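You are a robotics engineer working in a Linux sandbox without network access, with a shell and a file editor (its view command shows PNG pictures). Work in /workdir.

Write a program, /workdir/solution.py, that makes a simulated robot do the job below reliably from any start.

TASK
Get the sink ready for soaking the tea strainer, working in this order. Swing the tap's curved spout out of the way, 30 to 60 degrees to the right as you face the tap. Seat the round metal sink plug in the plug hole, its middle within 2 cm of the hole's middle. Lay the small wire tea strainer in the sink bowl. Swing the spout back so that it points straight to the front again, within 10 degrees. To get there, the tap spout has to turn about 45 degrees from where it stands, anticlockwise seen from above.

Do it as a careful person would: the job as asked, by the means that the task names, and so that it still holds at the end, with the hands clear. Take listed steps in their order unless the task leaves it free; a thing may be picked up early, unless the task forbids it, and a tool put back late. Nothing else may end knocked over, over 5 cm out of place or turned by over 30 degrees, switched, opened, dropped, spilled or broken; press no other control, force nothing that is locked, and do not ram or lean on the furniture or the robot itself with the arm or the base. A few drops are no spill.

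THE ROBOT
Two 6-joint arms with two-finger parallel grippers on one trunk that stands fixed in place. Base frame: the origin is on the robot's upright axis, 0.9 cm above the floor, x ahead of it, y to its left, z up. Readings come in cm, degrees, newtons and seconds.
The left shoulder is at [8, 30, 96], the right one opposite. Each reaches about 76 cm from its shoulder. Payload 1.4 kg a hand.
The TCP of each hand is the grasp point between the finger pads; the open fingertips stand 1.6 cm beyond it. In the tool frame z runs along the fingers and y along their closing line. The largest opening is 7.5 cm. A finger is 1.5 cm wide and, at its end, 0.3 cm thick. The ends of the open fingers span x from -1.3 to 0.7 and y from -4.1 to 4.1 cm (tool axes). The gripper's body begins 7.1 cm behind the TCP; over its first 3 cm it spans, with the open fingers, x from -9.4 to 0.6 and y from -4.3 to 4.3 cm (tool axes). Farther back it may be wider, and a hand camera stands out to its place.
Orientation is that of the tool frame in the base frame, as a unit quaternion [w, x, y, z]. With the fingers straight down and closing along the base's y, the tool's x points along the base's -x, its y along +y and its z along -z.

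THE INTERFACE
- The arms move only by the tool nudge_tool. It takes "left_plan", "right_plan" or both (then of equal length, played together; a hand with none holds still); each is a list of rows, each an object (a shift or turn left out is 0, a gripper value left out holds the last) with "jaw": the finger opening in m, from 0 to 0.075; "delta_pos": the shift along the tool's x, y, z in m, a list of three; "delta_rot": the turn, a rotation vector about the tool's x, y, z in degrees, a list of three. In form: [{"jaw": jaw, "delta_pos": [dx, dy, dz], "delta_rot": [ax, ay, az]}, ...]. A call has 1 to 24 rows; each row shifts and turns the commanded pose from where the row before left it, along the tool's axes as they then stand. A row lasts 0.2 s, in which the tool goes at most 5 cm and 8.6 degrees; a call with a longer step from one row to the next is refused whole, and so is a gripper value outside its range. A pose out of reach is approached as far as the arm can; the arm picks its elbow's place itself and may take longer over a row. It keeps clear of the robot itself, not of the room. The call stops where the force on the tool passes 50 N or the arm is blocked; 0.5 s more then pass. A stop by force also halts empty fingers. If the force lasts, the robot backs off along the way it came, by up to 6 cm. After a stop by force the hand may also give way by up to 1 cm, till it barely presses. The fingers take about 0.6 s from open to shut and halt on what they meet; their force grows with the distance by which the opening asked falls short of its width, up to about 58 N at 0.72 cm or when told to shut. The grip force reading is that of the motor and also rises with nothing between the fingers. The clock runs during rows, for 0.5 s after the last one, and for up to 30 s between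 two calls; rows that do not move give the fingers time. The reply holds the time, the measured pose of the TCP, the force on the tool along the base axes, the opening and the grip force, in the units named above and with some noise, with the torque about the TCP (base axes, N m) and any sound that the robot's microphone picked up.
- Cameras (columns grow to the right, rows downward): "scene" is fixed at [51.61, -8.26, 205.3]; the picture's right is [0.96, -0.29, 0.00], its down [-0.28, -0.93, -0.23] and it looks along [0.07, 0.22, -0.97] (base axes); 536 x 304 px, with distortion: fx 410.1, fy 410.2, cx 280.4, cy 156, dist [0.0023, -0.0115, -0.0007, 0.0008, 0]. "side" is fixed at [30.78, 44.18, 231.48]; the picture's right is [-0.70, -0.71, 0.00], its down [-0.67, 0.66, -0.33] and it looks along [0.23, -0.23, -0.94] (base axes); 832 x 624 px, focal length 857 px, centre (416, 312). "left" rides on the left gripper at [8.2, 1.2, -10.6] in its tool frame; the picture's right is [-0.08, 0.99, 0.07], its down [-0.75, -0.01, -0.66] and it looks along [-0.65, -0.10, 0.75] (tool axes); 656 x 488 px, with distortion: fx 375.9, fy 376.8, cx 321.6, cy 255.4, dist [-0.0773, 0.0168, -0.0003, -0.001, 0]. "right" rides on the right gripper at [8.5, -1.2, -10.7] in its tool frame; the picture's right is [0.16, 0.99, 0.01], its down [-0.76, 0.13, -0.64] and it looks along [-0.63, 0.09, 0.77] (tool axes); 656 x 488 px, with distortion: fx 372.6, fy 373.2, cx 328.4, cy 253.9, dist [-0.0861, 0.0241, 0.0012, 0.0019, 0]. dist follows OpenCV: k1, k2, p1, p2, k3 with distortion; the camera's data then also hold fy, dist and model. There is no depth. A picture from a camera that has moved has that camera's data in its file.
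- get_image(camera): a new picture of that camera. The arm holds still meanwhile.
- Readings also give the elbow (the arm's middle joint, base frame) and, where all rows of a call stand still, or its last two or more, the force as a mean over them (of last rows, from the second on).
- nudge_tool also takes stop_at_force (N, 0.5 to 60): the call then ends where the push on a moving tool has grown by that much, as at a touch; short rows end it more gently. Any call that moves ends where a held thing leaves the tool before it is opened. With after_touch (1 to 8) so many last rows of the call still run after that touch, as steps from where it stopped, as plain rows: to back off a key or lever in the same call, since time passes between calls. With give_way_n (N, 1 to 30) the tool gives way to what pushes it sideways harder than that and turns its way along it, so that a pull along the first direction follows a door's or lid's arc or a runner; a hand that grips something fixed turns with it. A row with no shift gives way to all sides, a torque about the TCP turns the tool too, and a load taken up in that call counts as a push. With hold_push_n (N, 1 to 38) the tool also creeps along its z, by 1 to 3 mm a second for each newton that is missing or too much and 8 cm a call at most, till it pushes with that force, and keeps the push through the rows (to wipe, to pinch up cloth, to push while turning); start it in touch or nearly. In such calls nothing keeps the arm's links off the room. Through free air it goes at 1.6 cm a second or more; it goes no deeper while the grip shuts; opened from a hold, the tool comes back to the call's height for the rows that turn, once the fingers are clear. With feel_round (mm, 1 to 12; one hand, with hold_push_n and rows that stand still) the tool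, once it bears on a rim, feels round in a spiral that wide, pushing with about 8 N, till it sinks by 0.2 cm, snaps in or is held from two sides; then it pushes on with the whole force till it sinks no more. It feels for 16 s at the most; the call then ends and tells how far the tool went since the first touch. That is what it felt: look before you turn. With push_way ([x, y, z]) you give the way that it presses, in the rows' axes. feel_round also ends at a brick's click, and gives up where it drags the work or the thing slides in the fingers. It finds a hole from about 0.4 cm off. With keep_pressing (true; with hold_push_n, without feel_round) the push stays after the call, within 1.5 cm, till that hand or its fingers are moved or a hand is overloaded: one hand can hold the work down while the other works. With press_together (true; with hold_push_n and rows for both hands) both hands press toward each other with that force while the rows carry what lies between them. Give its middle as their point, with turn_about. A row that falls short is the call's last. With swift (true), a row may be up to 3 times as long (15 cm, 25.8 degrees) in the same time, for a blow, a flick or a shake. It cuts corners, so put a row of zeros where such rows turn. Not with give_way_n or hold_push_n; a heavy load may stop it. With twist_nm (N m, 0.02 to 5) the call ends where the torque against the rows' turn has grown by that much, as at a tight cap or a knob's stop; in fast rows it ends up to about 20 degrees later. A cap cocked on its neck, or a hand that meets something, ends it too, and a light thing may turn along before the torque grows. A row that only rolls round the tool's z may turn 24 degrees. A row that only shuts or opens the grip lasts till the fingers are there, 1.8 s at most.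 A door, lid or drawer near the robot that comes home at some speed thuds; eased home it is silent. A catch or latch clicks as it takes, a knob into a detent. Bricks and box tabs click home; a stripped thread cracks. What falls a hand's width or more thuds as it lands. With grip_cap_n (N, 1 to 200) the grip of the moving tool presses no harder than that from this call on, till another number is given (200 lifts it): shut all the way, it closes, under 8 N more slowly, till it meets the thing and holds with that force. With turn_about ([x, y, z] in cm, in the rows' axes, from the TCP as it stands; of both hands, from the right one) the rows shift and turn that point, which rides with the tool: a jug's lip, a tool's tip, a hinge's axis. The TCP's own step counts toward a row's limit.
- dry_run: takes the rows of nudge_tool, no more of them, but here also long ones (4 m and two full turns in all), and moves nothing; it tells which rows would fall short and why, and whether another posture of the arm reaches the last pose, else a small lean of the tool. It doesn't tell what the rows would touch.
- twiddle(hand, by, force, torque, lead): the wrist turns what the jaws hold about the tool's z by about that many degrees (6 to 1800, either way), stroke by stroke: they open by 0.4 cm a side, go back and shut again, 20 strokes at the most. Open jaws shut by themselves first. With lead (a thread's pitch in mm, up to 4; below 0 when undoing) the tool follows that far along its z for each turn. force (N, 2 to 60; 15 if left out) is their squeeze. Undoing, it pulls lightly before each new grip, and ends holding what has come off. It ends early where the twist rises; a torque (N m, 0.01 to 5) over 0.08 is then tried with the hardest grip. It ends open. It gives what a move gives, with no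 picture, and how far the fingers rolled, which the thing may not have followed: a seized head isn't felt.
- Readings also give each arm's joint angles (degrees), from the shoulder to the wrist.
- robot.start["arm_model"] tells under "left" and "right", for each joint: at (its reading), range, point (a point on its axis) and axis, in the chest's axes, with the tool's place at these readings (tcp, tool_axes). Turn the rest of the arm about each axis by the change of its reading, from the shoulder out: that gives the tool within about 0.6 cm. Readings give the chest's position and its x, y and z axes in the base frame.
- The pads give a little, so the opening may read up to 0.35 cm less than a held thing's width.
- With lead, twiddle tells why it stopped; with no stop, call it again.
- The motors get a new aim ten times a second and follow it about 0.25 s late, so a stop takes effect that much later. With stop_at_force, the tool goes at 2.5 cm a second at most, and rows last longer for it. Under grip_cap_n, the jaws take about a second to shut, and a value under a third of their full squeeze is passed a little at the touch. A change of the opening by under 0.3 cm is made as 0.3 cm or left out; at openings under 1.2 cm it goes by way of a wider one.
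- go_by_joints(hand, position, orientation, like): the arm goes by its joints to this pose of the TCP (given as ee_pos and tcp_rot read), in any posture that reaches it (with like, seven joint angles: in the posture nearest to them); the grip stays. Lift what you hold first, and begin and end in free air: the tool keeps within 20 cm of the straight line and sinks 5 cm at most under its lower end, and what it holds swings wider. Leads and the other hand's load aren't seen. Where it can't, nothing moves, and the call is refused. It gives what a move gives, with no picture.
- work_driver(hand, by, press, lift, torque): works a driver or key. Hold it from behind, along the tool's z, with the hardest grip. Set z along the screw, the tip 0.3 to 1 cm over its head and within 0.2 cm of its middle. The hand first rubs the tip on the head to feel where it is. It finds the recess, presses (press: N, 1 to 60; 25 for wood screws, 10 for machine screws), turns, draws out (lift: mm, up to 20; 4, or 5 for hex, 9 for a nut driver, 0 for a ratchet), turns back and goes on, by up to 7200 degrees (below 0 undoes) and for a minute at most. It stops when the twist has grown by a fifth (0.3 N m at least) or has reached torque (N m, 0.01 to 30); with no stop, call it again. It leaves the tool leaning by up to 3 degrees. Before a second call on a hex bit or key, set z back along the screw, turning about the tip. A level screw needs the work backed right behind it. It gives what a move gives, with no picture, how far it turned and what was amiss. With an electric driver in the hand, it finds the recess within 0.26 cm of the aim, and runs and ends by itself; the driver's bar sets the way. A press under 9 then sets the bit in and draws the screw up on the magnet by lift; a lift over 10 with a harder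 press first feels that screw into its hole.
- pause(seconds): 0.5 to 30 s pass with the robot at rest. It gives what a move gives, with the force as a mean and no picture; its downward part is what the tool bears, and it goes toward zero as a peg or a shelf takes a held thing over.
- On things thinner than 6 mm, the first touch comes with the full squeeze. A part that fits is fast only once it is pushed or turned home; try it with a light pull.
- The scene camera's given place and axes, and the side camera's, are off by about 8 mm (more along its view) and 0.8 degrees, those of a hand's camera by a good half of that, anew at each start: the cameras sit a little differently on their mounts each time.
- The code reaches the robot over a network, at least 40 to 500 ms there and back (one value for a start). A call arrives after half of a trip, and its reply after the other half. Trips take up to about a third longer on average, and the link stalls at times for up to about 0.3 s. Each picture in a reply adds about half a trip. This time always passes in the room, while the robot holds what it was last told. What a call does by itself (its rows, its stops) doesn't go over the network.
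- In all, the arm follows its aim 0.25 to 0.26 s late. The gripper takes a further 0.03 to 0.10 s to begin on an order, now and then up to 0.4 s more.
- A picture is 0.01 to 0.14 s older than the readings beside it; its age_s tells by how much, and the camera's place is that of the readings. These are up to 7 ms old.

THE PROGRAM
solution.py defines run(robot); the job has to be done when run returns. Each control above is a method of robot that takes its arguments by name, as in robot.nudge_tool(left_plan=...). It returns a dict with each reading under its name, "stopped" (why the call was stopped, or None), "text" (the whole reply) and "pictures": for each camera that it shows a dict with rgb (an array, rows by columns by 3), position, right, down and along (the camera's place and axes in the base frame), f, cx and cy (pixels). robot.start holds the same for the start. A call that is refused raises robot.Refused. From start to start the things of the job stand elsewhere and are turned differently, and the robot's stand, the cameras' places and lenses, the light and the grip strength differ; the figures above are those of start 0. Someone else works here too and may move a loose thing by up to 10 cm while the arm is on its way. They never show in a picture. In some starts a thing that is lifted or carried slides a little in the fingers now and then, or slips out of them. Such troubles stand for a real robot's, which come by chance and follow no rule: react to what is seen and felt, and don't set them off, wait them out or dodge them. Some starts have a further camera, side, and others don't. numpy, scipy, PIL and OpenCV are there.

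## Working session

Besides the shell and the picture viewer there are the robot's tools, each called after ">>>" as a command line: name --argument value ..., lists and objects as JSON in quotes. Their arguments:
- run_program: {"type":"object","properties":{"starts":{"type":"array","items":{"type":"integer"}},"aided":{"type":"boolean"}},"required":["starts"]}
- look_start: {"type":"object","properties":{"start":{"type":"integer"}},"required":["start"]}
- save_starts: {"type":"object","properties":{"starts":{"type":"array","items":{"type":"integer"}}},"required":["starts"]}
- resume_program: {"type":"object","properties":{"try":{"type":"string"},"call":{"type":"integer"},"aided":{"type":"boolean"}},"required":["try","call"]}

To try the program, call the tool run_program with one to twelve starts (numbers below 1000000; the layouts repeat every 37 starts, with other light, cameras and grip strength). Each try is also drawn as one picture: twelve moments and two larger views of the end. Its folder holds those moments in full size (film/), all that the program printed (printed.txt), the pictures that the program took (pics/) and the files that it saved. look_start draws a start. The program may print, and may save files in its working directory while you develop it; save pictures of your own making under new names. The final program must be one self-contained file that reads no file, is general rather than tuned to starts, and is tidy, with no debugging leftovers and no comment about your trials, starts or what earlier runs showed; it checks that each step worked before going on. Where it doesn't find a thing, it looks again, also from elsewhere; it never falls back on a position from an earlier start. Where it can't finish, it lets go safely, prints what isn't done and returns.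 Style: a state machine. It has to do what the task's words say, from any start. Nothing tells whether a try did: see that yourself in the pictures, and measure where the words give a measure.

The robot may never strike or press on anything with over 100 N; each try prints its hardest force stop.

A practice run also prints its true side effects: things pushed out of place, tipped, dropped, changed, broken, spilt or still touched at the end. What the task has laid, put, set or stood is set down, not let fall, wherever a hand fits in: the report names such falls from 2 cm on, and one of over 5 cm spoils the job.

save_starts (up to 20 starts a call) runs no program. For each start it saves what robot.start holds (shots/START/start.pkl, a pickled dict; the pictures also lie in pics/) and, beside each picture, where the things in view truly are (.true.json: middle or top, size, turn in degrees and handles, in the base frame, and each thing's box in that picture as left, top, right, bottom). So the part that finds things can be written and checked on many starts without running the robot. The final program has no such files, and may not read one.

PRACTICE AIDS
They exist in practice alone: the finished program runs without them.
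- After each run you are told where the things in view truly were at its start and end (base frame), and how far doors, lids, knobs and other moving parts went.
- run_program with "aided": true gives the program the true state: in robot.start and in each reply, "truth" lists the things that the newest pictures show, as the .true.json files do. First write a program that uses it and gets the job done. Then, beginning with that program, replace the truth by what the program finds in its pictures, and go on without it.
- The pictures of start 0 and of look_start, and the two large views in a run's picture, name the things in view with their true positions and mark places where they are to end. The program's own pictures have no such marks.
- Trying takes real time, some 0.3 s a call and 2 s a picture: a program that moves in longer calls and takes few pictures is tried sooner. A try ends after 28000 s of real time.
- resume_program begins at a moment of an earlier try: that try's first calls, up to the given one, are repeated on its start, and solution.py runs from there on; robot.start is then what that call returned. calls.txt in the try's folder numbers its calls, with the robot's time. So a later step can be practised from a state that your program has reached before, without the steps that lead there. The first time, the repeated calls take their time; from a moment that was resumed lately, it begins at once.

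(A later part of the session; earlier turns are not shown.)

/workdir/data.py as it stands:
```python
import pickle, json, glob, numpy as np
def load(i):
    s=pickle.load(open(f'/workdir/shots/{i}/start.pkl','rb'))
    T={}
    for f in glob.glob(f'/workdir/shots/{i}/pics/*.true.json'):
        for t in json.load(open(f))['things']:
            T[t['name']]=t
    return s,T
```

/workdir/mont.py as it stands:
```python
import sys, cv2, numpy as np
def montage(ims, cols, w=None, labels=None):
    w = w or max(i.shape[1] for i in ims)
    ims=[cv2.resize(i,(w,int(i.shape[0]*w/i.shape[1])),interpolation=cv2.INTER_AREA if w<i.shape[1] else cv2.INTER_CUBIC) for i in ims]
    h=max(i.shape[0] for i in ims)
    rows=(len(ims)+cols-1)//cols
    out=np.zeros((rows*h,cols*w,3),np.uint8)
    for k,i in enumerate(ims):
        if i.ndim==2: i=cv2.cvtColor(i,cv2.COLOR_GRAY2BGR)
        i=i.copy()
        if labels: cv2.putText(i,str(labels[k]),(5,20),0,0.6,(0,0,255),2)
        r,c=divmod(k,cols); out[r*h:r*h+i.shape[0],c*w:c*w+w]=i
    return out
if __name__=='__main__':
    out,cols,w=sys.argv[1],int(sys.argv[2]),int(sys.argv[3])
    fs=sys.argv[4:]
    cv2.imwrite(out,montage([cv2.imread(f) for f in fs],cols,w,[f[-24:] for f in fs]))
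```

```bash
cd /workdir; python3 - <<'E'
import cv2
from data import *
from mont import montage
ims=[];ims2=[]
for i in range(40):
    s,T=load(i)
    b=T['sink bowl inside']; o=np.array(b['top']); pv=np.array(T['tap spout']['pivot'])
    d=(pv-o)[:2]; a=np.arctan2(d[1],d[0]); R=np.array([[np.cos(a),np.sin(a),0],[-np.sin(a),np.cos(a),0],[0,0,1]])
    L=lambda p:np.round(R@(np.array(p)-o),1)
    print(i,o,round(np.degrees(a),1),'side' in s['pictures'],'piv',L(pv),'hole',L(T['kitchen sink plug hole']['top']) if 'kitchen sink plug hole' in T else None,'plug',L(T['plug']['centre']) if 'plug' in T else None,T.get('plug',{}).get('size'),T.get('plug',{}).get('tilt'),'str',L(T['tea strainer']['centre']),round(T['tea strainer']['yaw']-np.degrees(a)),T['tea strainer']['size'],T['tea strainer']['tilt'],T['tap spout']['now'], b['size'],'shL',L([6,30,96])[:2],'shR',L([6,-30,96])[:2])
    if i>=20:
        ims.append(s['pictures']['scene']['rgb'][:,:,::-1])
        if 'side' in s['pictures']: ims2.append(s['pictures']['side']['rgb'][:,:,::-1])
cv2.imwrite('tmp/m.png',montage(ims,4,480,list(range(20,40))))
cv2.imwrite('tmp/m2.png',montage(ims2,4,480,list(range(20,40))))
E
```

```text
0 [62.2 23.3 73.1] 2.4 True piv [23.5  0.  26.3] hole [3.  0.1 0. ] plug [  8.3 -10.5   1.4] [6.8, 6.8, 2.7] 0 str [  1.1 -31.6  19.4] 17 [18.4, 6.5, 4.7] 0 0.0 [43.6, 34.6] shL [-55.9   9.1] shR [-58.4 -50.9]
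1 [61.2 16.  74.6] -1.0 True piv [23.5 -0.  26.2] hole [3.  0.1 0. ] plug [-12.    5.7   1.3] [6.8, 6.8, 2.7] 0 str [ -0.2 -43.   19.3] -75 [18.4, 6.5, 4.7] 0 0.0 [43.6, 34.6] shL [-55.4  13.1] shR [-54.4 -46.9]
2 [67.8 26.6 75. ] -4.9 True piv [23.5  0.  26.2] hole [ 3. -0.  0.] plug [6.5 0.3 1.3] [6.8, 6.8, 2.7] 0 str [  1.1 -37.9  19.3] -29 [18.4, 6.5, 4.7] 0 0.0 [43.6, 34.6] shL [-61.9  -1.9] shR [-56.8 -61.7]
3 [ 64.8 -44.4  73.4] -49.0 True piv [23.5 -0.  26.2] hole [ 2.9 -0.   0. ] plug [ 1.8 18.1  1.3] [6.8, 6.8, 2.7] 0 str [  0.1 -43.3  19.3] -49 [18.4, 6.5, 4.7] 0 0.0 [43.6, 34.6] shL [-94.7   4.5] shR [-49.5 -34.9]
4 [65.5 27.9 74. ] 4.9 True piv [23.5 -0.  26.2] hole [2.9 0.1 0. ] plug [8.6 6.7 1.3] [6.8, 6.8, 2.7] 0 str [ -0.2 -33.4  19.3] 102 [18.4, 6.5, 4.7] 0 0.0 [43.6, 34.6] shL [-59.1   7.2] shR [-64.2 -52.6]
5 [30.6 74.2 74.8] 50.7 True piv [23.5  0.  26.2] hole [3.1 0.1 0. ] plug [ 1.  11.6  1.3] [6.8, 6.8, 2.7] 0 str [-13.2 -36.6  19.4] -168 [18.4, 6.5, 4.7] 0 0.0 [43.6, 34.6] shL [-49.8  -9. ] shR [-96.2 -47. ]
6 [64.5 17.1 73.8] -0.5 True piv [23.5 -0.  26.3] hole [3. 0. 0.] plug [0.9 7.1 1.4] [6.8, 6.8, 2.7] 0 str [ -4.5 -43.7  19.4] 100 [18.4, 6.5, 4.7] 0 0.0 [43.6, 34.6] shL [-58.6  12.4] shR [-58.1 -47.6]
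7 [50.6 60.  73.6] 40.3 True piv [23.5  0.  26.2] hole [3. 0. 0.] plug [ 4.  -4.2  1.3] [6.8, 6.8, 2.7] 0 str [ -6.4 -41.5  19.4] 90 [18.4, 6.5, 4.7] 0 0.0 [43.6, 34.6] shL [-53.4   6. ] shR [-92.3 -39.7]
8 [62.2 17.2 75. ] 4.4 True piv [23.5 -0.  26.2] hole [3.  0.1 0. ] plug [-9.6 10.9  1.3] [6.8, 6.8, 2.7] 0 str [-10.2 -30.5  19.3] -8 [18.4, 6.5, 4.7] 0 0.0 [43.6, 34.6] shL [-55.1  17.1] shR [-59.7 -42.8]
9 [64.1 24.9 74.5] -2.9 True piv [23.5 -0.  26.2] hole [ 3. -0.  0.] plug [11.2  7.7  1.3] [6.8, 6.8, 2.7] 0 str [ -1.9 -38.9  19.3] -49 [18.4, 6.5, 4.7] 0 0.0 [43.6, 34.6] shL [-58.3   2.1] shR [-55.2 -57.8]
10 [61.5 16.4 73.1] -1.9 True piv [23.5 -0.  26.3] hole [3. 0. 0.] plug [11.4  7.3  1.4] [6.8, 6.8, 2.7] 0 str [ -1.5 -39.5  19.4] 133 [18.4, 6.5, 4.7] 0 0.0 [43.6, 34.6] shL [-55.9  11.7] shR [-53.9 -48.3]
11 [60.9 17.7 74.5] 1.5 True piv [23.5 -0.  26.2] hole [3. 0. 0.] plug [3.7 8.5 1.3] [6.8, 6.8, 2.7] 0 str [  1.4 -43.   19.3] -112 [18.4, 6.5, 4.7] 0 0.0 [43.6, 34.6] shL [-54.6  13.7] shR [-56.1 -46.3]
12 [63.4 29.3 74.8] 2.4 True piv [23.5  0.  26.2] hole [ 3. -0.  0.] plug [-7.5 10.5  1.3] [6.8, 6.8, 2.7] 0 str [ -2.8 -35.8  19.4] 100 [18.4, 6.5, 4.7] 0 0.0 [43.6, 34.6] shL [-57.3   3.1] shR [-59.9 -56.8]
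13 [62.5 17.4 73.8] 1.7 True piv [23.5 -0.  26.2] hole [3. 0. 0.] plug [ 4.7 10.9  1.3] [6.8, 6.8, 2.7] 0 str [  1.3 -38.   19.3] -51 [18.4, 6.5, 4.7] 0 0.0 [43.6, 34.6] shL [-56.1  14.3] shR [-57.9 -45.7]
14 [65.5 16.  73.5] -2.2 True piv [23.5  0.  26.3] hole [3. 0. 0.] plug [ 2.9 -2.3  1.4] [6.8, 6.8, 2.7] 0 str [ -7.7 -30.2  19.4] 178 [18.4, 6.5, 4.7] 0 0.0 [43.6, 34.6] shL [-60.   11.7] shR [-57.7 -48.2]
15 [64.1 20.  74.3] 1.9 True piv [23.5  0.  26.3] hole [ 3. -0.  0.] plug [-11.3  16.9   1.4] [6.8, 6.8, 2.7] 0 str [ -1.2 -43.1  19.4] 21 [18.4, 6.5, 4.7] 0 0.0 [43.6, 34.6] shL [-57.7  12. ] shR [-59.8 -48. ]
16 [64.8 22.3 74.4] -2.2 True piv [23.5  0.  26.3] hole [3. 0. 0.] plug [-2.7  4.9  1.4] [6.8, 6.8, 2.7] 0 str [ -1.6 -43.6  19.4] 152 [18.4, 6.5, 4.7] 0 0.0 [43.6, 34.6] shL [-59.1   5.4] shR [-56.8 -54.5]
17 [61.  19.7 74.1] -0.2 True piv [23.5  0.  26.2] hole [3. 0. 0.] plug [ 3.8 17.9  1.3] [6.8, 6.8, 2.7] 0 str [  0.1 -38.7  19.4] -28 [18.4, 6.5, 4.7] 0 0.0 [43.6, 34.6] shL [-55.   10.1] shR [-54.8 -49.9]
18 [65.9 17.1 73.2] -6.1 True piv [23.5  0.  26.2] hole [3. 0. 0.] plug [-3.1 11.7  1.3] [6.8, 6.8, 2.7] 0 str [  0.4 -41.6  19.3] -16 [18.4, 6.5, 4.7] 0 0.0 [43.6, 34.6] shL [-60.9   6.5] shR [-54.6 -53.2]
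19 [46.2 62.9 74.6] 39.1 True piv [23.5 -0.  26.2] hole [3. 0. 0.] plug [-4.   3.8  1.3] [6.8, 6.8, 2.7] 0 str [  0.4 -40.4  19.3] -92 [18.4, 6.5, 4.7] 0 0.0 [43.6, 34.6] shL [-51.9  -0.2] shR [-89.8 -46.7]
20 [58.9 51.  74.6] 4.4 True piv [23.6  0.  26.3] hole [3.  0.1 0. ] plug [ 4.3 -3.3  1.4] [6.8, 6.8, 2.7] 0 str [  1.  -35.9  19.4] 128 [18.4, 6.5, 4.7] 0 0.0 [43.6, 34.6] shL [-54.3 -16.9] shR [-58.9 -76.7]
21 [61.4 13.9 74. ] -1.2 True piv [23.5 -0.  26.2] hole [ 3. -0.  0.] plug [ 1.2 -1.3  1.3] [6.8, 6.8, 2.7] 0 str [ -5.4 -33.   19.3] -153 [18.4, 6.5, 4.7] 0 0.0 [43.6, 34.6] shL [-55.7  14.9] shR [-54.5 -45.1]
22 [61.  23.1 73.4] 4.2 True piv [23.5  0.  26.2] hole [ 3. -0.  0.] plug [-9.4 -5.8  1.3] [6.8, 6.8, 2.7] 0 str [  1.6 -35.   19.3] 171 [18.4, 6.5, 4.7] 0 0.0 [43.6, 34.6] shL [-54.4  10.9] shR [-58.7 -49. ]
23 [45.8 63.4 74.5] 38.8 True piv [23.5 -0.  26.3] hole [ 3.1 -0.   0. ] plug [1.  2.  1.4] [6.8, 6.8, 2.7] 0 str [  3.9 -39.1  19.4] -47 [18.4, 6.5, 4.7] 0 0.0 [43.6, 34.6] shL [-51.9  -1.1] shR [-89.5 -47.9]
24 [ 65.4 -48.2  73.8] -51.6 True piv [23.5 -0.  26.3] hole [3.  0.1 0. ] plug [  6.6 -12.4   1.4] [6.8, 6.8, 2.7] 0 str [  5.5 -35.4  19.4] 181 [18.4, 6.5, 4.7] 0 0.0 [43.6, 34.6] shL [-98.2   2.1] shR [-51.2 -35.2]
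25 [61.3 28.  75. ] 2.7 True piv [23.5 -0.  26.2] hole [ 3. -0.  0.] plug [ 1.9 14.8  1.3] [6.8, 6.8, 2.7] 0 str [  4.  -43.5  19.3] -48 [18.4, 6.5, 4.7] 0 0.0 [43.6, 34.6] shL [-55.1   4.6] shR [-58.  -55.4]
26 [60.3 17.8 74.1] 1.0 True piv [23.5  0.  26.2] hole [3. 0. 0.] plug [-2.5 17.6  1.3] [6.8, 6.8, 2.7] 0 str [ -3.6 -33.5  19.3] -41 [18.4, 6.5, 4.7] 0 0.0 [43.6, 34.6] shL [-54.1  13.1] shR [-55.1 -46.9]
27 [63.5 27.8 73.2] 7.1 True piv [23.5 -0.  26.2] hole [2.9 0.  0. ] plug [8.  7.3 1.3] [6.8, 6.8, 2.7] 0 str [ -7.7 -38.   19.3] 102 [18.4, 6.5, 4.7] 0 0.0 [43.6, 34.6] shL [-56.8   9.3] shR [-64.2 -50.3]
28 [65.6 18.9 74. ] -4.6 True piv [23.5 -0.  26.3] hole [ 3.  -0.1  0. ] plug [9.3 7.3 1.4] [6.8, 6.8, 2.7] 0 str [ -0.3 -33.7  19.4] -136 [18.4, 6.5, 4.7] 0 0.0 [43.6, 34.6] shL [-60.3   6.2] shR [-55.4 -53.6]
29 [61.4 14.7 74.3] 0.0 True piv [23.5  0.  26.3] hole [3. 0. 0.] plug [-1.3  3.2  1.4] [6.8, 6.8, 2.7] 0 str [  2.9 -34.   19.5] -120 [18.4, 6.5, 4.7] 3 0.0 [43.6, 34.6] shL [-55.4  15.3] shR [-55.4 -44.7]
30 [64.6 19.5 74.8] 3.2 True piv [23.5 -0.  26.2] hole [3. 0. 0.] plug [0.3 5.3 1.3] [6.8, 6.8, 2.7] 0 str [ -1.3 -41.   19.3] -99 [18.4, 6.5, 4.7] 0 0.0 [43.6, 34.6] shL [-57.9  13.7] shR [-61.2 -46.2]
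31 [63.  14.8 74.9] -1.5 True piv [23.5  0.  26.2] hole [ 3. -0.  0.] plug [ 4.9 13.1  1.3] [6.8, 6.8, 2.7] 0 str [ -6.  -34.3  19.3] 27 [18.4, 6.5, 4.7] 0 0.0 [43.6, 34.6] shL [-57.4  13.7] shR [-55.8 -46.2]
32 [62.5 16.6 73.4] 0.0 True piv [23.5  0.  26.2] hole [3. 0. 0.] plug [ 0.6 10.1  1.3] [6.8, 6.8, 2.7] 0 str [  3.1 -44.3  19.3] 21 [18.4, 6.5, 4.7] 0 0.0 [43.6, 34.6] shL [-56.5  13.4] shR [-56.5 -46.6]
33 [62.7 28.8 74.8] 2.2 True piv [23.4  0.  26.2] hole [ 3. -0.  0.] plug [-2.7 12.8  1.3] [6.8, 6.8, 2.7] 0 str [ -1.1 -33.8  19.4] -6 [18.4, 6.5, 4.7] 0 0.0 [43.6, 34.6] shL [-56.6   3.4] shR [-58.9 -56.6]
34 [65.5  5.8 74.4] -6.9 True piv [23.5 -0.  26.2] hole [2.9 0.  0. ] plug [ 0.1 15.   1.3] [6.8, 6.8, 2.7] 0 str [-11.2 -34.   19.4] 159 [18.4, 6.5, 4.7] 0 0.0 [43.6, 34.6] shL [-62.   16.9] shR [-54.8 -42.6]
35 [62.  37.7 74.6] -0.7 True piv [23.5  0.  26.2] hole [3. 0. 0.] plug [-13.   16.1   1.3] [6.8, 6.8, 2.7] 0 str [  3.4 -35.1  19.3] 152 [18.4, 6.5, 4.7] 0 0.0 [43.6, 34.6] shL [-55.9  -8.4] shR [-55.1 -68.4]
36 [61.7 22.2 73.8] 5.6 True piv [23.5 -0.  26.3] hole [3. 0. 0.] plug [-0.7 15.3  1.4] [6.8, 6.8, 2.7] 0 str [ -1.4 -41.9  19.4] 73 [18.4, 6.5, 4.7] 0 0.0 [43.6, 34.6] shL [-54.7  13.2] shR [-60.5 -46.5]
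37 [62.2 23.3 73.1] 2.4 True piv [23.5  0.  26.3] hole [3.  0.1 0. ] plug [  8.3 -10.5   1.4] [6.8, 6.8, 2.7] 0 str [  1.1 -31.6  19.4] 17 [18.4, 6.5, 4.7] 0 0.0 [43.6, 34.6] shL [-55.9   9.1] shR [-58.4 -50.9]
38 [61.2 16.  74.6] -1.0 True piv [23.5 -0.  26.2] hole [3.  0.1 0. ] plug [-12.    5.7   1.3] [6.8, 6.8, 2.7] 0 str [ -0.2 -43.   19.3] -75 [18.4, 6.5, 4.7] 0 0.0 [43.6, 34.6] shL [-55.4  13.1] shR [-54.4 -46.9]
39 [67.8 26.6 75. ] -4.9 True piv [23.5  0.  26.2] hole [ 3. -0.  0.] plug [6.5 0.3 1.3] [6.8, 6.8, 2.7] 0 str [  1.1 -37.9  19.3] -29 [18.4, 6.5, 4.7] 0 0.0 [43.6, 34.6] shL [-61.9  -1.9] shR [-56.8 -61.7]
```

View /workdir/tmp/m.png

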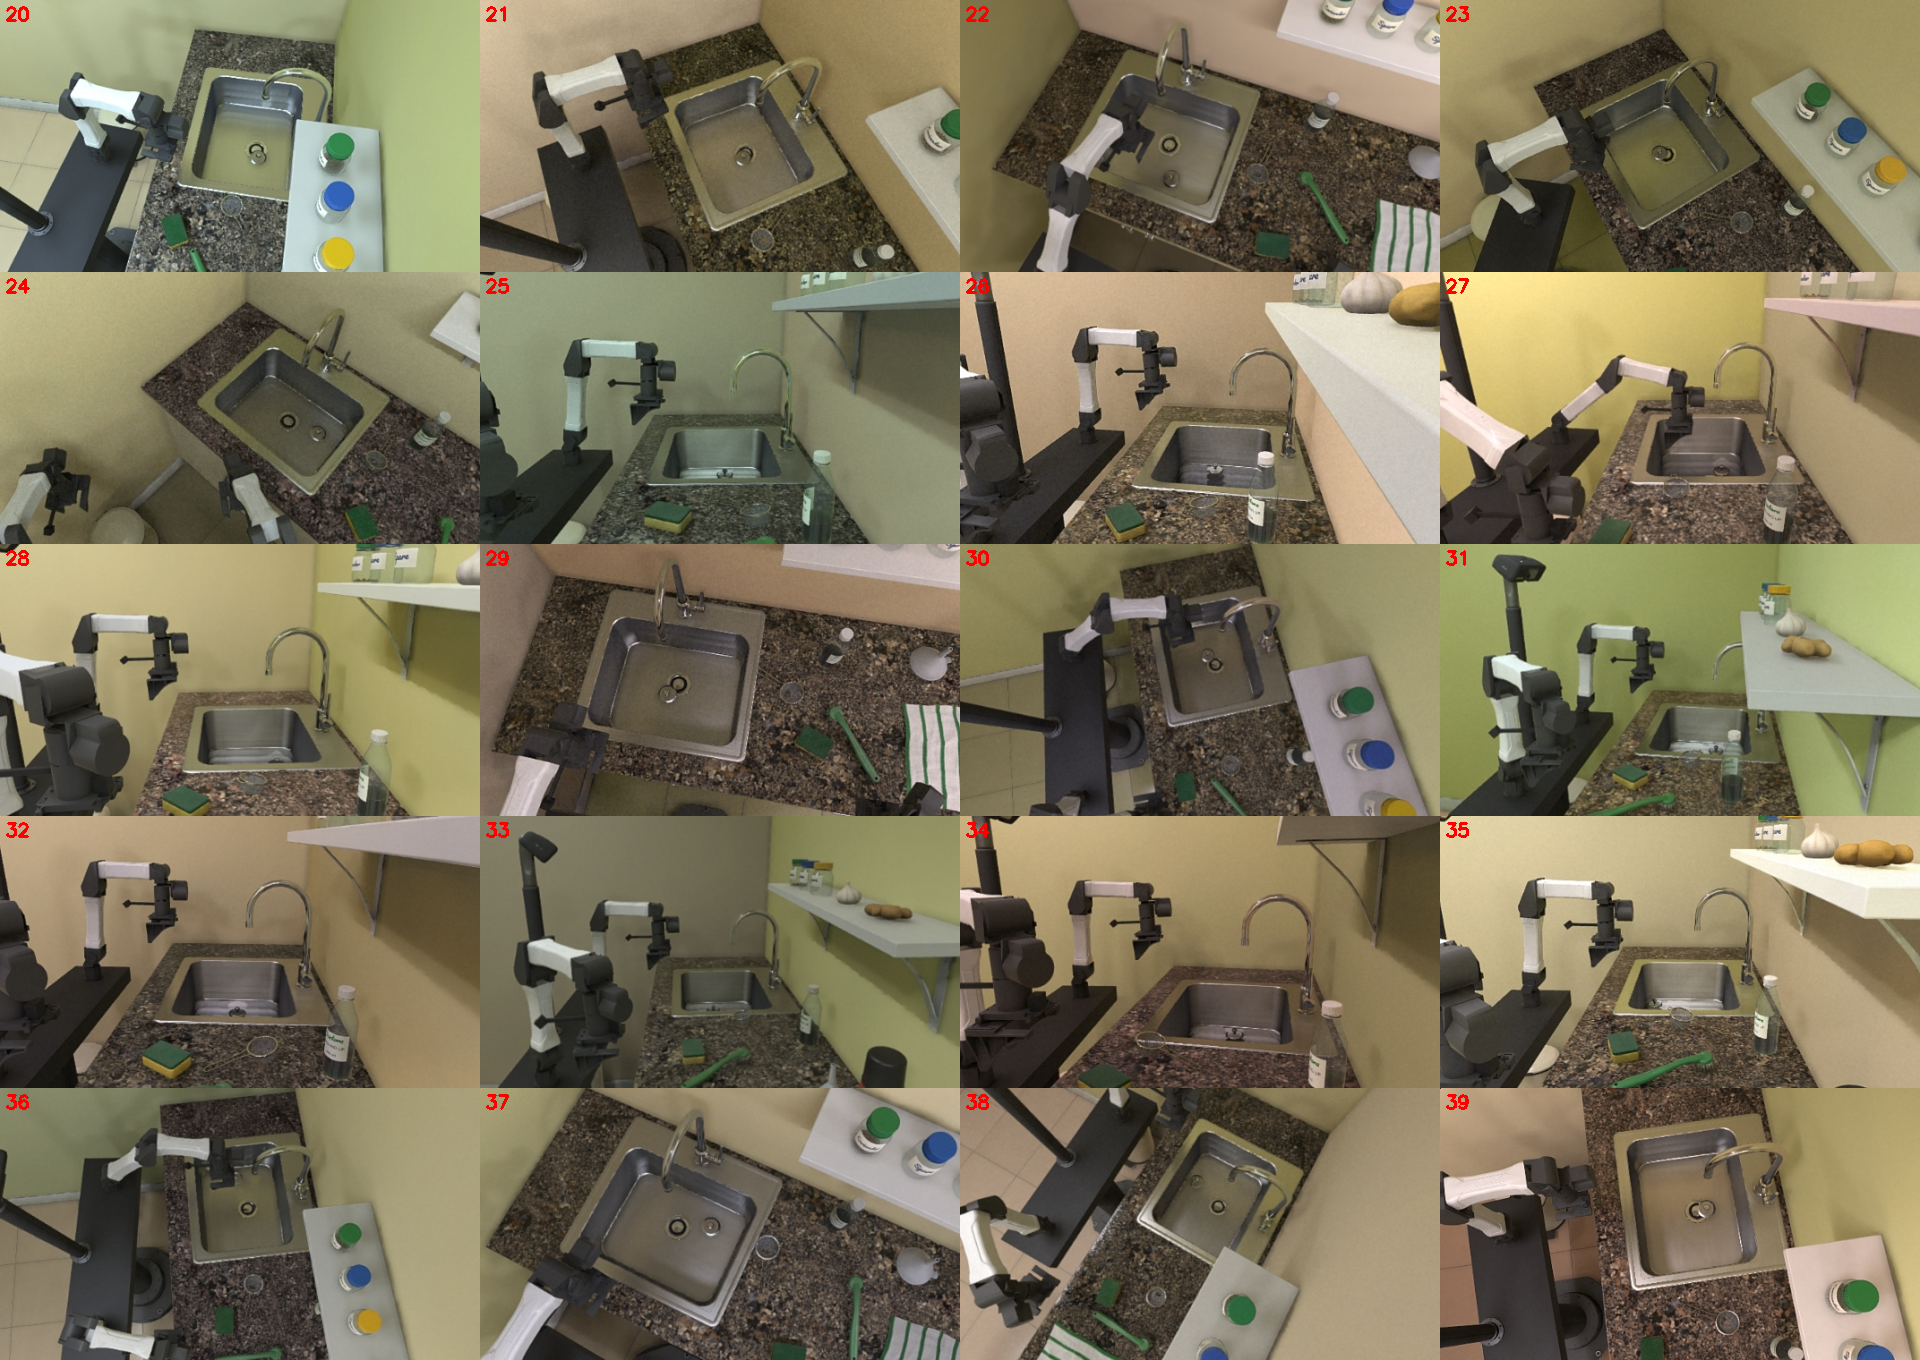

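```bash
cd /workdir
python3 - <<'E'
from data import *
import pprint
for i in (3,5,19):
    s,T=load(i)
    pprint.pprint(s['arm_model'],width=220)
for i in range(37):
    s,T=load(i)
    b=T['sink bowl inside']; o=np.array(b['top']); pv=np.array(T['tap spout']['pivot'])
    d=(pv-o)[:2]; a=np.arctan2(d[1],d[0]); R=np.array([[np.cos(a),np.sin(a),0],[-np.sin(a),np.cos(a),0],[0,0,1]])
    L=lambda p:np.round(R@(np.array(p)-o),1)
    print(i,L(s['left_ee_pos']),L(s['right_ee_pos']),[ (n[:6],L(T[n]['centre']).tolist()) for n in ('sponge','dish brush','tap lever') if n in T], s['pictures']['left']['f'],s['pictures']['left']['rgb'].shape[:2])
print(load(4)[1]['tap lever'])
E
```

```text
{'left': {'at': [0.01, 26.59, 0.0, 93.45, 59.57, 89.61, -0.28],
          'axis': [[0.0, 0.0, -1.0], [0.0002, 1.0, 0.0], [0.0, 0.0, 0.0], [0.0002, 1.0, 0.0], [0.0002, 1.0, 0.0], [1.0, -0.0002, 0.0068], [-0.0068, 0.0068, 1.0]],
          'point': [[6.0, 30.0, -4.09], [8.0, 30.0, 0.0], [8.0, 30.0, 0.0], [19.82, 30.0, 23.61], [44.03, 29.99, 16.54], [48.03, 29.99, 9.16], [44.11, 29.97, 5.61]],
          'range': [[-148.0, 173.0], [-88.0, 118.0], [0.0, 0.0], [2.0, 175.0], [-88.0, 88.0], [2.0, 178.0], [-118.0, 118.0]],
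          'slides': [False, False, False, False, False, False, False],
          'tcp': [39.8, 29.9, -7.52],
          'tool_axes': [[-1.0, 0.0051, -0.0069], [0.0051, 1.0, -0.0068], [0.0068, -0.0068, -1.0]]},
 'right': {'at': [11.09, 7.62, 0.0, 118.78, 53.59, 90.24, 11.01],
           'axis': [[0.0, 0.0, 1.0], [-0.1924, 0.9813, 0.0], [0.0, 0.0, 0.0], [-0.1924, 0.9813, 0.0], [-0.1924, 0.9813, 0.0], [-0.9813, -0.1924, -0.0001], [0.0009, -0.0041, -1.0]],
           'point': [[6.0, -30.0, -4.09], [7.96, -29.61, 0.0], [7.96, -29.61, 0.0], [11.4, -28.94, 26.17], [34.24, -24.46, 16.46], [38.12, -23.7, 9.06], [34.25, -24.48, 5.53]],
           'range': [[-148.0, 173.0], [-88.0, 118.0], [0.0, 0.0], [2.0, 175.0], [-88.0, 88.0], [2.0, 178.0], [-118.0, 118.0]],
           'slides': [False, False, False, False, False, False, False],
           'tcp': [29.86, -24.54, -7.58],
           'tool_axes': [[-1.0, -0.0015, -0.0009], [-0.0015, 1.0, -0.0042], [0.0009, -0.0041, -1.0]]}}
{'left': {'at': [10.96, 7.35, 0.0, 118.29, 54.69, 89.67, 10.98],
          'axis': [[0.0, 0.0, -1.0], [0.1901, 0.9818, 0.0], [0.0, 0.0, 0.0], [0.1901, 0.9818, 0.0], [0.1901, 0.9818, 0.0], [0.9818, -0.1901, -0.0058], [0.0068, 0.0046, 1.0]],
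          'point': [[6.0, 30.0, -4.09], [7.96, 29.62, 0.0], [7.96, 29.62, 0.0], [11.28, 28.98, 26.18], [34.26, 24.53, 16.78], [38.1, 23.79, 9.36], [34.19, 24.52, 5.85]],
          'range': [[-148.0, 173.0], [-88.0, 118.0], [0.0, 0.0], [2.0, 175.0], [-88.0, 88.0], [2.0, 178.0], [-118.0, 118.0]],
          'slides': [False, False, False, False, False, False, False],
          'tcp': [29.71, 24.46, -7.22],
          'tool_axes': [[-1.0, -0.0003, 0.0068], [-0.0004, 1.0, -0.0046], [-0.0068, -0.0046, -1.0]]},
 'right': {'at': [0.2, 26.79, 0.0, 93.42, 59.94, 90.4, -0.26],
           'axis': [[0.0, 0.0, 1.0], [-0.0034, 1.0, 0.0], [0.0, 0.0, 0.0], [-0.0034, 1.0, 0.0], [-0.0034, 1.0, 0.0], [-1.0, -0.0034, 0.0025], [-0.0025, -0.007, -1.0]],
           'point': [[6.0, -30.0, -4.09], [8.0, -29.99, 0.0], [8.0, -29.99, 0.0], [19.9, -29.95, 23.57], [44.09, -29.87, 16.43], [48.02, -29.86, 9.02], [44.06, -29.89, 5.5]],
           'range': [[-148.0, 173.0], [-88.0, 118.0], [0.0, 0.0], [2.0, 175.0], [-88.0, 88.0], [2.0, 178.0], [-118.0, 118.0]],
           'slides': [False, False, False, False, False, False, False],
           'tcp': [39.63, -30.02, -7.59],
           'tool_axes': [[-1.0, -0.0079, 0.0026], [-0.0079, 0.9999, -0.007], [-0.0025, -0.007, -1.0]]}}
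{'left': {'at': [-36.05, 1.31, 0.0, 90.81, 87.6, 89.72, -35.97],
          'axis': [[0.0, 0.0, -1.0], [-0.5885, 0.8085, 0.0], [0.0, 0.0, 0.0], [-0.5885, 0.8085, 0.0], [-0.5885, 0.8085, 0.0], [0.8085, 0.5885, 0.0049], [-0.0069, 0.0011, 1.0]],
          'point': [[6.0, 30.0, -4.09], [7.62, 31.18, 0.0], [7.62, 31.18, 0.0], [8.11, 31.53, 26.39], [28.08, 46.07, 31.48], [31.3, 48.42, 24.1], [28.13, 46.09, 20.55]],
          'range': [[-148.0, 173.0], [-88.0, 118.0], [0.0, 0.0], [2.0, 175.0], [-88.0, 88.0], [2.0, 178.0], [-118.0, 118.0]],
          'slides': [False, False, False, False, False, False, False],
          'tcp': [23.82, 46.07, 7.42],
          'tool_axes': [[-1.0, -0.0014, -0.0069], [-0.0014, 1.0, -0.0011], [0.0069, -0.0011, -1.0]]},
 'right': {'at': [-0.28, 26.79, 0.0, 93.33, 59.73, 90.3, -0.33],
           'axis': [[0.0, 0.0, 1.0], [0.005, 1.0, 0.0], [0.0, 0.0, 0.0], [0.005, 1.0, 0.0], [0.005, 1.0, 0.0], [-1.0, 0.005, -0.0026], [0.0026, -0.0053, -1.0]],
           'point': [[6.0, -30.0, -4.09], [8.0, -30.01, 0.0], [8.0, -30.01, 0.0], [19.9, -30.07, 23.57], [44.1, -30.19, 16.46], [48.07, -30.21, 9.07], [44.13, -30.21, 5.53]],
           'range': [[-148.0, 173.0], [-88.0, 118.0], [0.0, 0.0], [2.0, 175.0], [-88.0, 88.0], [2.0, 178.0], [-118.0, 118.0]],
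           'slides': [False, False, False, False, False, False, False],
           'tcp': [39.76, -30.28, -7.58],
           'tool_axes': [[-1.0, -0.0008, -0.0026], [-0.0008, 1.0, -0.0053], [0.0026, -0.0053, -1.0]]}}
0 [-31.3   8.2  30.2] [-41.5 -67.9  30.3] [('sponge', [-20.2, -48.1, 18.6]), ('dish b', [-2.1, -61.5, 19.0])] 375.9 (488, 656)
1 [-30.5  13.5  28.7] [-36.5 -62.9  28.9] [('sponge', [-15.6, -54.9, 18.6]), ('dish b', [-4.1, -63.6, 18.9])] 326.3 (488, 656)
2 [-37.5   0.5  28.3] [-37.7 -76.3  28.4] [('sponge', [-18.3, -45.8, 18.6]), ('dish b', [-10.8, -59.0, 19.0])] 344.3 (488, 656)
3 [-72.4  29.9  15.1] [-37.9 -13.3  15. ] [] 298.9 (488, 656)
4 [-15.5   3.6  14.6] [-39.6 -55.   14.4] [('sponge', [-23.6, -45.8, 18.6]), ('dish b', [-3.6, -61.9, 18.9]), ('tap le', [23.5, -5.9, 24.2])] 302.2 (488, 656)
5 [-39.  -30.8  14. ] [-74.9 -73.   13.6] [('sponge', [-15.7, -49.3, 18.6]), ('dish b', [-12.2, -60.7, 19.0])] 360.4 (488, 656)
6 [-34.   12.7  29.5] [-40.3 -63.7  29.6] [('sponge', [-21.7, -52.5, 18.7]), ('dish b', [-7.1, -64.6, 19.0])] 320.7 (488, 656)
7 [-38.7 -13.9  14.9] [-66.5 -61.6  14.9] [('sponge', [-17.7, -45.7, 18.6])] 395.9 (488, 656)
8 [-30.5  15.2  28.3] [-43.3 -60.4  28.5] [('sponge', [-20.9, -43.5, 18.6]), ('dish b', [-10.4, -63.2, 18.9])] 352.1 (488, 656)
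9 [-33.4   3.4  28.8] [-36.7 -73.1  28.9] [('sponge', [-21.9, -49.5, 18.6]), ('dish b', [-4.4, -60.0, 18.9])] 402.2 (488, 656)
10 [-31.3  12.4  30.2] [-35.7 -63.9  30.3] [('sponge', [-21.4, -44.9, 18.7]), ('dish b', [-4.7, -66.3, 19.0])] 327.3 (488, 656)
11 [-30.   13.1  28.6] [-38.5 -63.3  29. ] [('sponge', [-19.1, -44.8, 18.6]), ('dish b', [-3.0, -60.5, 18.9])] 370.1 (488, 656)
12 [-32.8   1.9  28.4] [-42.9 -73.8  28.6] [('sponge', [-16.4, -51.3, 18.6]), ('dish b', [-5.7, -61.3, 19.0])] 335.7 (488, 656)
13 [-31.5  13.6  29.5] [-40.7 -62.5  29.7] [('sponge', [-22.2, -46.8, 18.6]), ('dish b', [-8.5, -65.0, 18.9])] 322.5 (488, 656)
14 [-35.4  12.6  29.8] [-39.4 -63.8  29.9] [('sponge', [-13.9, -49.7, 18.6]), ('dish b', [-5.3, -56.1, 19.0])] 358.2 (488, 656)
15 [-33.2  11.1  29. ] [-42.7 -64.9  29.1] [('sponge', [-19.9, -49.5, 18.6]), ('dish b', [-9.3, -59.0, 19.0])] 329.9 (488, 656)
16 [-34.4   6.2  28.9] [-38.4 -69.9  29. ] [('sponge', [-13.5, -48.1, 18.7]), ('dish b', [-5.5, -59.3, 19.0])] 388.9 (488, 656)
17 [-11.3  10.4  14.4] [-36.9 -66.1  29.4] [('sponge', [-23.5, -49.6, 18.6]), ('dish b', [-7.7, -64.2, 19.0]), ('tap le', [23.5, -6.0, 24.2])] 359.7 (488, 656)
18 [-36.5   9.1  30.1] [-35.3 -67.6  30.3] [('sponge', [-11.4, -48.6, 18.6]), ('dish b', [-5.3, -62.8, 18.9])] 380.5 (488, 656)
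19 [-28.    1.   28.8] [-63.8 -68.2  13.8] [] 339.1 (488, 656)
20 [-29.9 -18.8  28.7] [-42.6 -94.3  28.8] [('sponge', [-18.7, -42.8, 18.6])] 309.0 (488, 656)
21 [-31.1  15.4  29.3] [-36.4 -61.   29.4] [('sponge', [-20.2, -49.1, 18.6]), ('dish b', [-3.9, -58.9, 18.9])] 346.2 (488, 656)
22 [-10.8   7.9  15. ] [-36.  -58.2  15. ] [('sponge', [-21.8, -44.9, 18.6]), ('dish b', [-5.0, -56.4, 18.9]), ('tap le', [23.5, -5.9, 24.1])] 343.4 (488, 656)
23 [-28.    0.5  28.9] [-63.3 -69.3  13.9] [] 291.5 (488, 656)
24 [-77.1  28.4  14.7] [-40.7 -13.   14.6] [('sponge', [-19.1, -42.8, 18.7])] 393.8 (488, 656)
25 [-30.    3.2  28.3] [-41.  -72.4  28.4] [('sponge', [-13.4, -46.1, 18.6]), ('dish b', [-1.8, -61.6, 18.9])] 358.4 (488, 656)
26 [-29.8  13.   29.2] [-37.7 -63.5  29.4] [('sponge', [-17.7, -44.0, 18.6]), ('dish b', [-7.6, -65.5, 18.9])] 341.8 (488, 656)
27 [-13.3   4.   15.3] [-39.8 -53.5  15.2] [('sponge', [-22.5, -50.3, 18.6]), ('tap le', [23.4, -6.0, 24.2])] 333.3 (488, 656)
28 [-35.8   8.   29.3] [-36.5 -68.3  29.4] [('sponge', [-19.5, -43.6, 18.6]), ('dish b', [-5.4, -64.7, 19.0])] 359.9 (488, 656)
29 [-31.1  15.   29. ] [-37.1 -61.5  29.1] [('sponge', [-13.0, -46.1, 18.7]), ('dish b', [-11.0, -57.4, 19.0])] 317.4 (488, 656)
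30 [-14.3  11.3  14. ] [-38.4 -55.2  13.7] [('sponge', [-19.7, -49.4, 18.6]), ('dish b', [-3.1, -59.5, 18.9]), ('tap le', [23.5, -6.0, 24.2])] 341.5 (488, 656)
31 [-32.8  14.6  28.4] [-37.8 -62.   28.5] [('sponge', [-18.8, -44.0, 18.6]), ('dish b', [-13.9, -59.9, 19.0])] 381.4 (488, 656)
32 [-31.9  13.5  29.9] [-38.9 -62.9  30.1] [('sponge', [-14.1, -45.6, 18.6]), ('dish b', [-10.6, -58.0, 18.9])] 359.5 (488, 656)
33 [-32.1   2.6  28.5] [-41.9 -73.5  28.6] [('sponge', [-15.1, -54.0, 18.6]), ('dish b', [-8.4, -63.6, 19.0])] 407.8 (488, 656)
34 [-37.7  20.1  28.9] [-35.4 -56.7  29. ] [('sponge', [-19.8, -48.0, 18.6]), ('dish b', [-15.8, -62.0, 19.0])] 327.1 (488, 656)
35 [-31.3  -7.9  28.7] [-37.2 -84.5  28.9] [('sponge', [-15.4, -47.7, 18.6])] 357.1 (488, 656)
36 [-11.    8.9  15.6] [-38.2 -56.5  14.6] [('sponge', [-12.3, -49.6, 18.6]), ('dish b', [-5.1, -63.0, 19.0]), ('tap le', [23.5, -5.9, 24.2])] 372.0 (488, 656)
{'name': 'tap lever', 'centre': [89.4, 24.0, 98.2], 'handles': [[89.4, 23.4, 104.7]], 'moves': 'turns', 'axis': [0.09, -1.0, 0.0], 'pivot': [89.3, 25.3, 96.2], 'now': 0.0, 'shut_open': [0.0, 40.0]}
```

```bash
cd /workdir; python3 - <<'E'
import cv2
from data import *
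from mont import montage
ims=[]
def crop(i,c,x0,y0,x1,y1):
    s,T=load(i); return s['pictures'][c]['rgb'][y0:y1,x0:x1,::-1]
ims=[crop(13,'side',0,0,320,280),crop(10,'scene',90,40,250,180),crop(10,'scene',20,100,220,275),crop(10,'scene',250,60,430,217),crop(27,'scene',120,70,330,254),crop(17,'side',100,130,370,366)]
cv2.imwrite('tmp/m.png',montage(ims,3,600))
E
```

```text
(no output)
```

View /workdir/tmp/m.png

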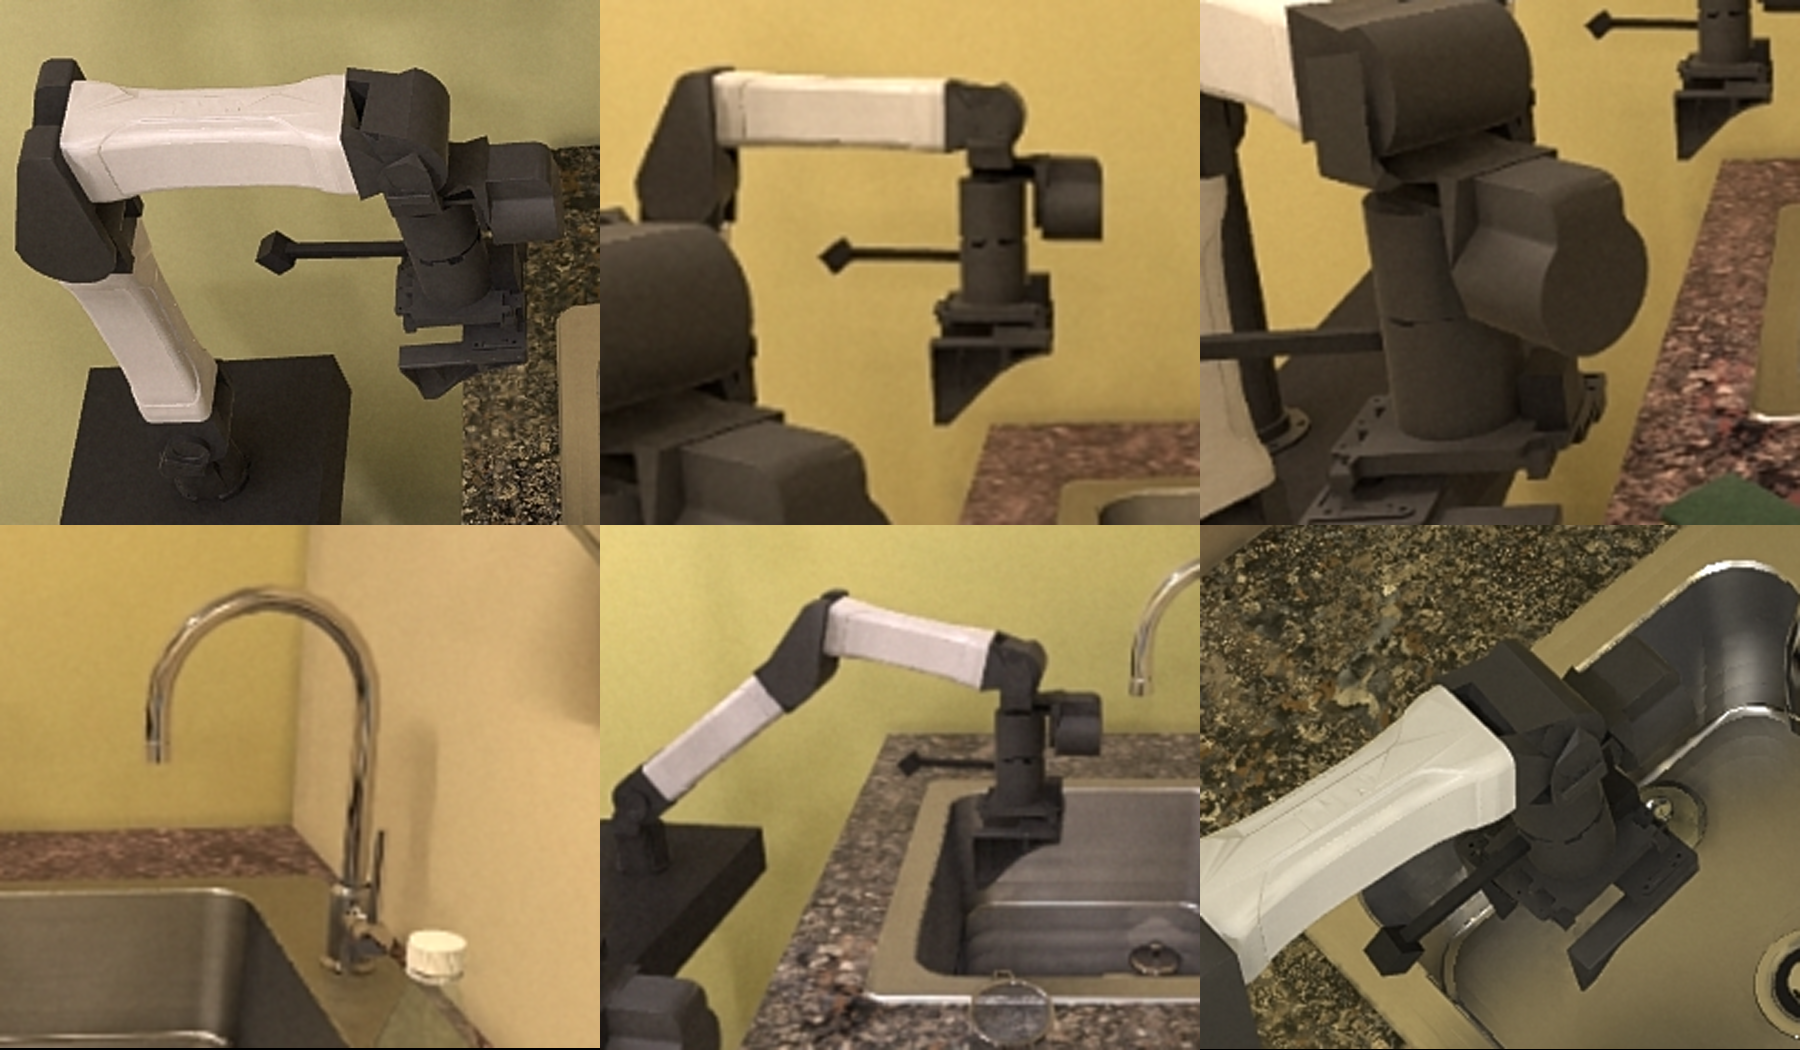

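```bash
cd /workdir; mkdir -p src; cat > src/a_geom.py <<'E'
import cv2
import numpy as np
from scipy import ndimage, optimize
from scipy.spatial.transform import Rotation


# ---------------------------------------------------------------- geometry (cm, radians)

def unit(v):
    v = np.asarray(v, float)
    return v / np.maximum(np.linalg.norm(v, axis=-1, keepdims=True), 1e-12)


def turn(axis, angle):
    """Rotation matrices about one axis, for one angle or many."""
    return Rotation.from_rotvec(np.multiply.outer(angle, unit(axis))).as_matrix()


def pose(rot=np.eye(3), pos=(0, 0, 0)):
    rot, pos = np.asarray(rot, float), np.asarray(pos, float)
    out = np.zeros(np.broadcast_shapes(rot.shape[:-2], pos.shape[:-1]) + (4, 4))
    out[..., :3, :3], out[..., :3, 3], out[..., 3, 3] = rot, pos, 1
    return out


def inverse(frame):
    return np.linalg.inv(frame)


def carry(frame, points):
    return np.asarray(points, float) @ frame[:3, :3].T + frame[:3, 3]


def shifted(frame, by):
    return pose(frame[..., :3, :3], frame[..., :3, 3] + np.asarray(by, float))


def rotvec(rot):
    return Rotation.from_matrix(rot).as_rotvec()


def small_pose(six):
    return pose(Rotation.from_rotvec(six[3:]).as_matrix(), six[:3])


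def between(first, last, shares):
    """Poses on the straight way from one pose to another."""
    shares = np.asarray(shares, float)[:, None]
    swing = rotvec(first[:3, :3].T @ last[:3, :3])
    rots = first[:3, :3] @ Rotation.from_rotvec(shares * swing).as_matrix()
    return pose(rots, first[:3, 3] + shares * (last[:3, 3] - first[:3, 3]))


def gap(first, last):
    """Distance (cm) and angle (degrees) between two poses."""
    return (np.linalg.norm(last[:3, 3] - first[:3, 3]),
            np.degrees(np.linalg.norm(rotvec(first[:3, :3].T @ last[:3, :3]))))


def grid(*axes):
    return np.stack([a.ravel() for a in np.meshgrid(*axes, indexing="ij")], 1).astype(float)


X, Y, Z = np.eye(3)


class Kinematics:
    """One arm: a yaw, three pitches, a wrist yaw and a roll, read from the robot's own arm model."""

    USED = [0, 1, 3, 4, 5, 6]

    def __init__(self, model, chest):
        self.at = np.radians(model["at"])[self.USED]
        self.limits = np.radians(model["range"])[self.USED]
        self.axes = unit(np.array(model["axis"])[self.USED])
        self.points = np.array(model["point"])[self.USED] + chest
        tool_rot = Rotation.from_matrix(np.array(model["tool_axes"]).T).as_matrix()
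        self.tool = pose(tool_rot, np.array(model["tcp"]) + chest)
        foot, shoulder, elbow, wrist, yaw_point, roll_point = self.points
        centre = roll_point + self.axes[5] * ((yaw_point - roll_point) @ self.axes[5])
        self.foot = foot
        self.centre_in_tool = carry(inverse(self.tool), centre)
        ahead = np.cross(self.axes[1], Z)
        self.heading = np.arctan2(ahead[1], ahead[0])
        self.shoulder = np.array([(shoulder - foot) @ ahead, shoulder[2]])
        spans = np.array([elbow - shoulder, wrist - elbow, centre - wrist])
        self.lengths = np.hypot(spans @ ahead, spans[:, 2])
        self.pitches = np.arctan2(spans @ ahead, spans[:, 2]) % (2 * np.pi)

    def links(self, joints):
        """How each link has moved from the model's posture: (postures, 6, 4, 4)."""
        joints = np.atleast_2d(joints)
        frames, frame = [], np.eye(4)
        for k in range(6):
            rot = turn(self.axes[k], joints[:, k] - self.at[k])
            frame = frame @ pose(rot, self.points[k] - rot @ self.points[k])
            frames.append(frame)
        return np.stack(frames, 1)

    def forward(self, joints):
        return self.links(joints)[:, 5] @ self.tool

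    def solve(self, tools):
        """Elbow-up joints for tool poses, and the room left to the joints' limits (below 0: out of reach)."""
        tools = tools.reshape(-1, 4, 4)
        rot = tools[:, :3, :3]
        centre = rot @ self.centre_in_tool + tools[:, :3, 3]
        ahead = unit((centre - self.foot) * [1, 1, 0])
        hand = np.arctan2((rot[:, :, 2] * ahead).sum(1), rot[:, 2, 2])
        upper, fore, last = self.lengths
        out = ((centre - self.foot) * ahead).sum(1) - self.shoulder[0] - last * np.sin(hand)
        up = centre[:, 2] - self.shoulder[1] - last * np.cos(hand)
        span = np.hypot(out, up)
        bend = np.arccos(np.clip((span ** 2 - upper ** 2 - fore ** 2) / (2 * upper * fore), -1, 1))
        first = np.arctan2(out, up) - np.arctan2(fore * np.sin(bend), upper + fore * np.cos(bend))
        pitches = np.stack([first, first + bend, hand], 1) - self.pitches
        change = np.zeros((len(tools), 6))
        change[:, 0] = (np.arctan2(ahead[:, 1], ahead[:, 0]) - self.heading) * self.axes[0, 2]
        change[:, 1:4] = np.diff(pitches, axis=1, prepend=0)
        arm = turn(self.axes[0], change[:, 0]) @ turn(self.axes[1], pitches[:, 2])
        rest = arm.transpose(0, 2, 1) @ rot @ self.tool[:3, :3].T
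        for k, probe in ((4, self.axes[5]), (5, self.axes[4])):
            moved = rest @ probe
            change[:, k] = np.arctan2(moved @ np.cross(self.axes[k], probe), moved @ probe)
            rest = turn(self.axes[k], -change[:, k]) @ rest
        middle = self.limits.mean(1)
        joints = (self.at + change - middle + np.pi) % (2 * np.pi) - np.pi + middle
        return joints, np.where(span < upper + fore, self.room(joints), -1.0)

    def room(self, joints):
        return np.minimum(joints - self.limits[:, 0], self.limits[:, 1] - joints).min(-1)
E
python3 - <<'E'
exec(open('src/a_geom.py').read())
from data import *
np.set_printoptions(precision=2,suppress=True,linewidth=200)
s,T=load(0)
for h in ('left','right'):
    K=Kinematics(s['arm_model'][h],np.array(s['chest position']))
    print(K.lengths,K.centre_in_tool,np.degrees(K.pitches))
    for i in (3,5,19,4):
        s2,_=load(i)
        q=np.radians(s2[h+'_joint angles'])[K.USED]
        F=K.forward(q)[0]
        w=s2[h+'_tcp_rot']
        M=pose(Rotation.from_quat(w,scalar_first=True).as_matrix(),s2[h+'_ee_pos'])
        print(gap(F,M),np.degrees(K.solve(M)[0]-q))
    q=np.random.uniform(K.limits[:,0],K.limits[:,1],(1000,6)); q[:,1]=abs(q[:,1])*.6; q[:,2]*=.6
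    j,r=K.solve(K.forward(q)); print(np.percentile(np.degrees(abs(j-q)).max(1),[50,90,99]))
E
```

```text
[26.4  25.22  7.39] [ -4.4   -0.   -16.63] [  4.84  78.57 179.78]
(np.float64(0.03602475324148387), np.float64(0.0913418536751638)) [[ 0.07  0.09 -0.07  0.05  0.06  0.03]]
(np.float64(0.05067732331033719), np.float64(0.14403250881754534)) [[-0.08  0.19 -0.11  0.03 -0.12 -0.08]]
(np.float64(0.044868362539759885), np.float64(0.0592545322801154)) [[ 0.06  0.    0.02 -0.01 -0.06  0.07]]
(np.float64(0.04513117240898687), np.float64(0.06901303911959514)) [[-0.01  0.16 -0.19  0.12  0.02 -0.01]]
[ 0.03  2.77 22.23]
[26.4  25.23  7.4 ] [ -4.4   -0.   -16.63] [  1.37  78.41 179.74]
(np.float64(0.04458315101991577), np.float64(0.08377465370538276)) [[-0.05 -0.04  0.08 -0.13  0.05 -0.06]]
(np.float64(0.033570102503194234), np.float64(0.07017038609552342)) [[-0.03 -0.07  0.09 -0.04 -0.06  0.01]]
(np.float64(0.040381931636931816), np.float64(0.09547137924976874)) [[ 0.02 -0.01  0.04  0.03  0.04  0.01]]
(np.float64(0.03275341050769534), np.float64(0.07193686035179823)) [[-0.09  0.02 -0.01 -0.01 -0.06 -0.08]]
[ 0.04  4.94 23.4 ]
```

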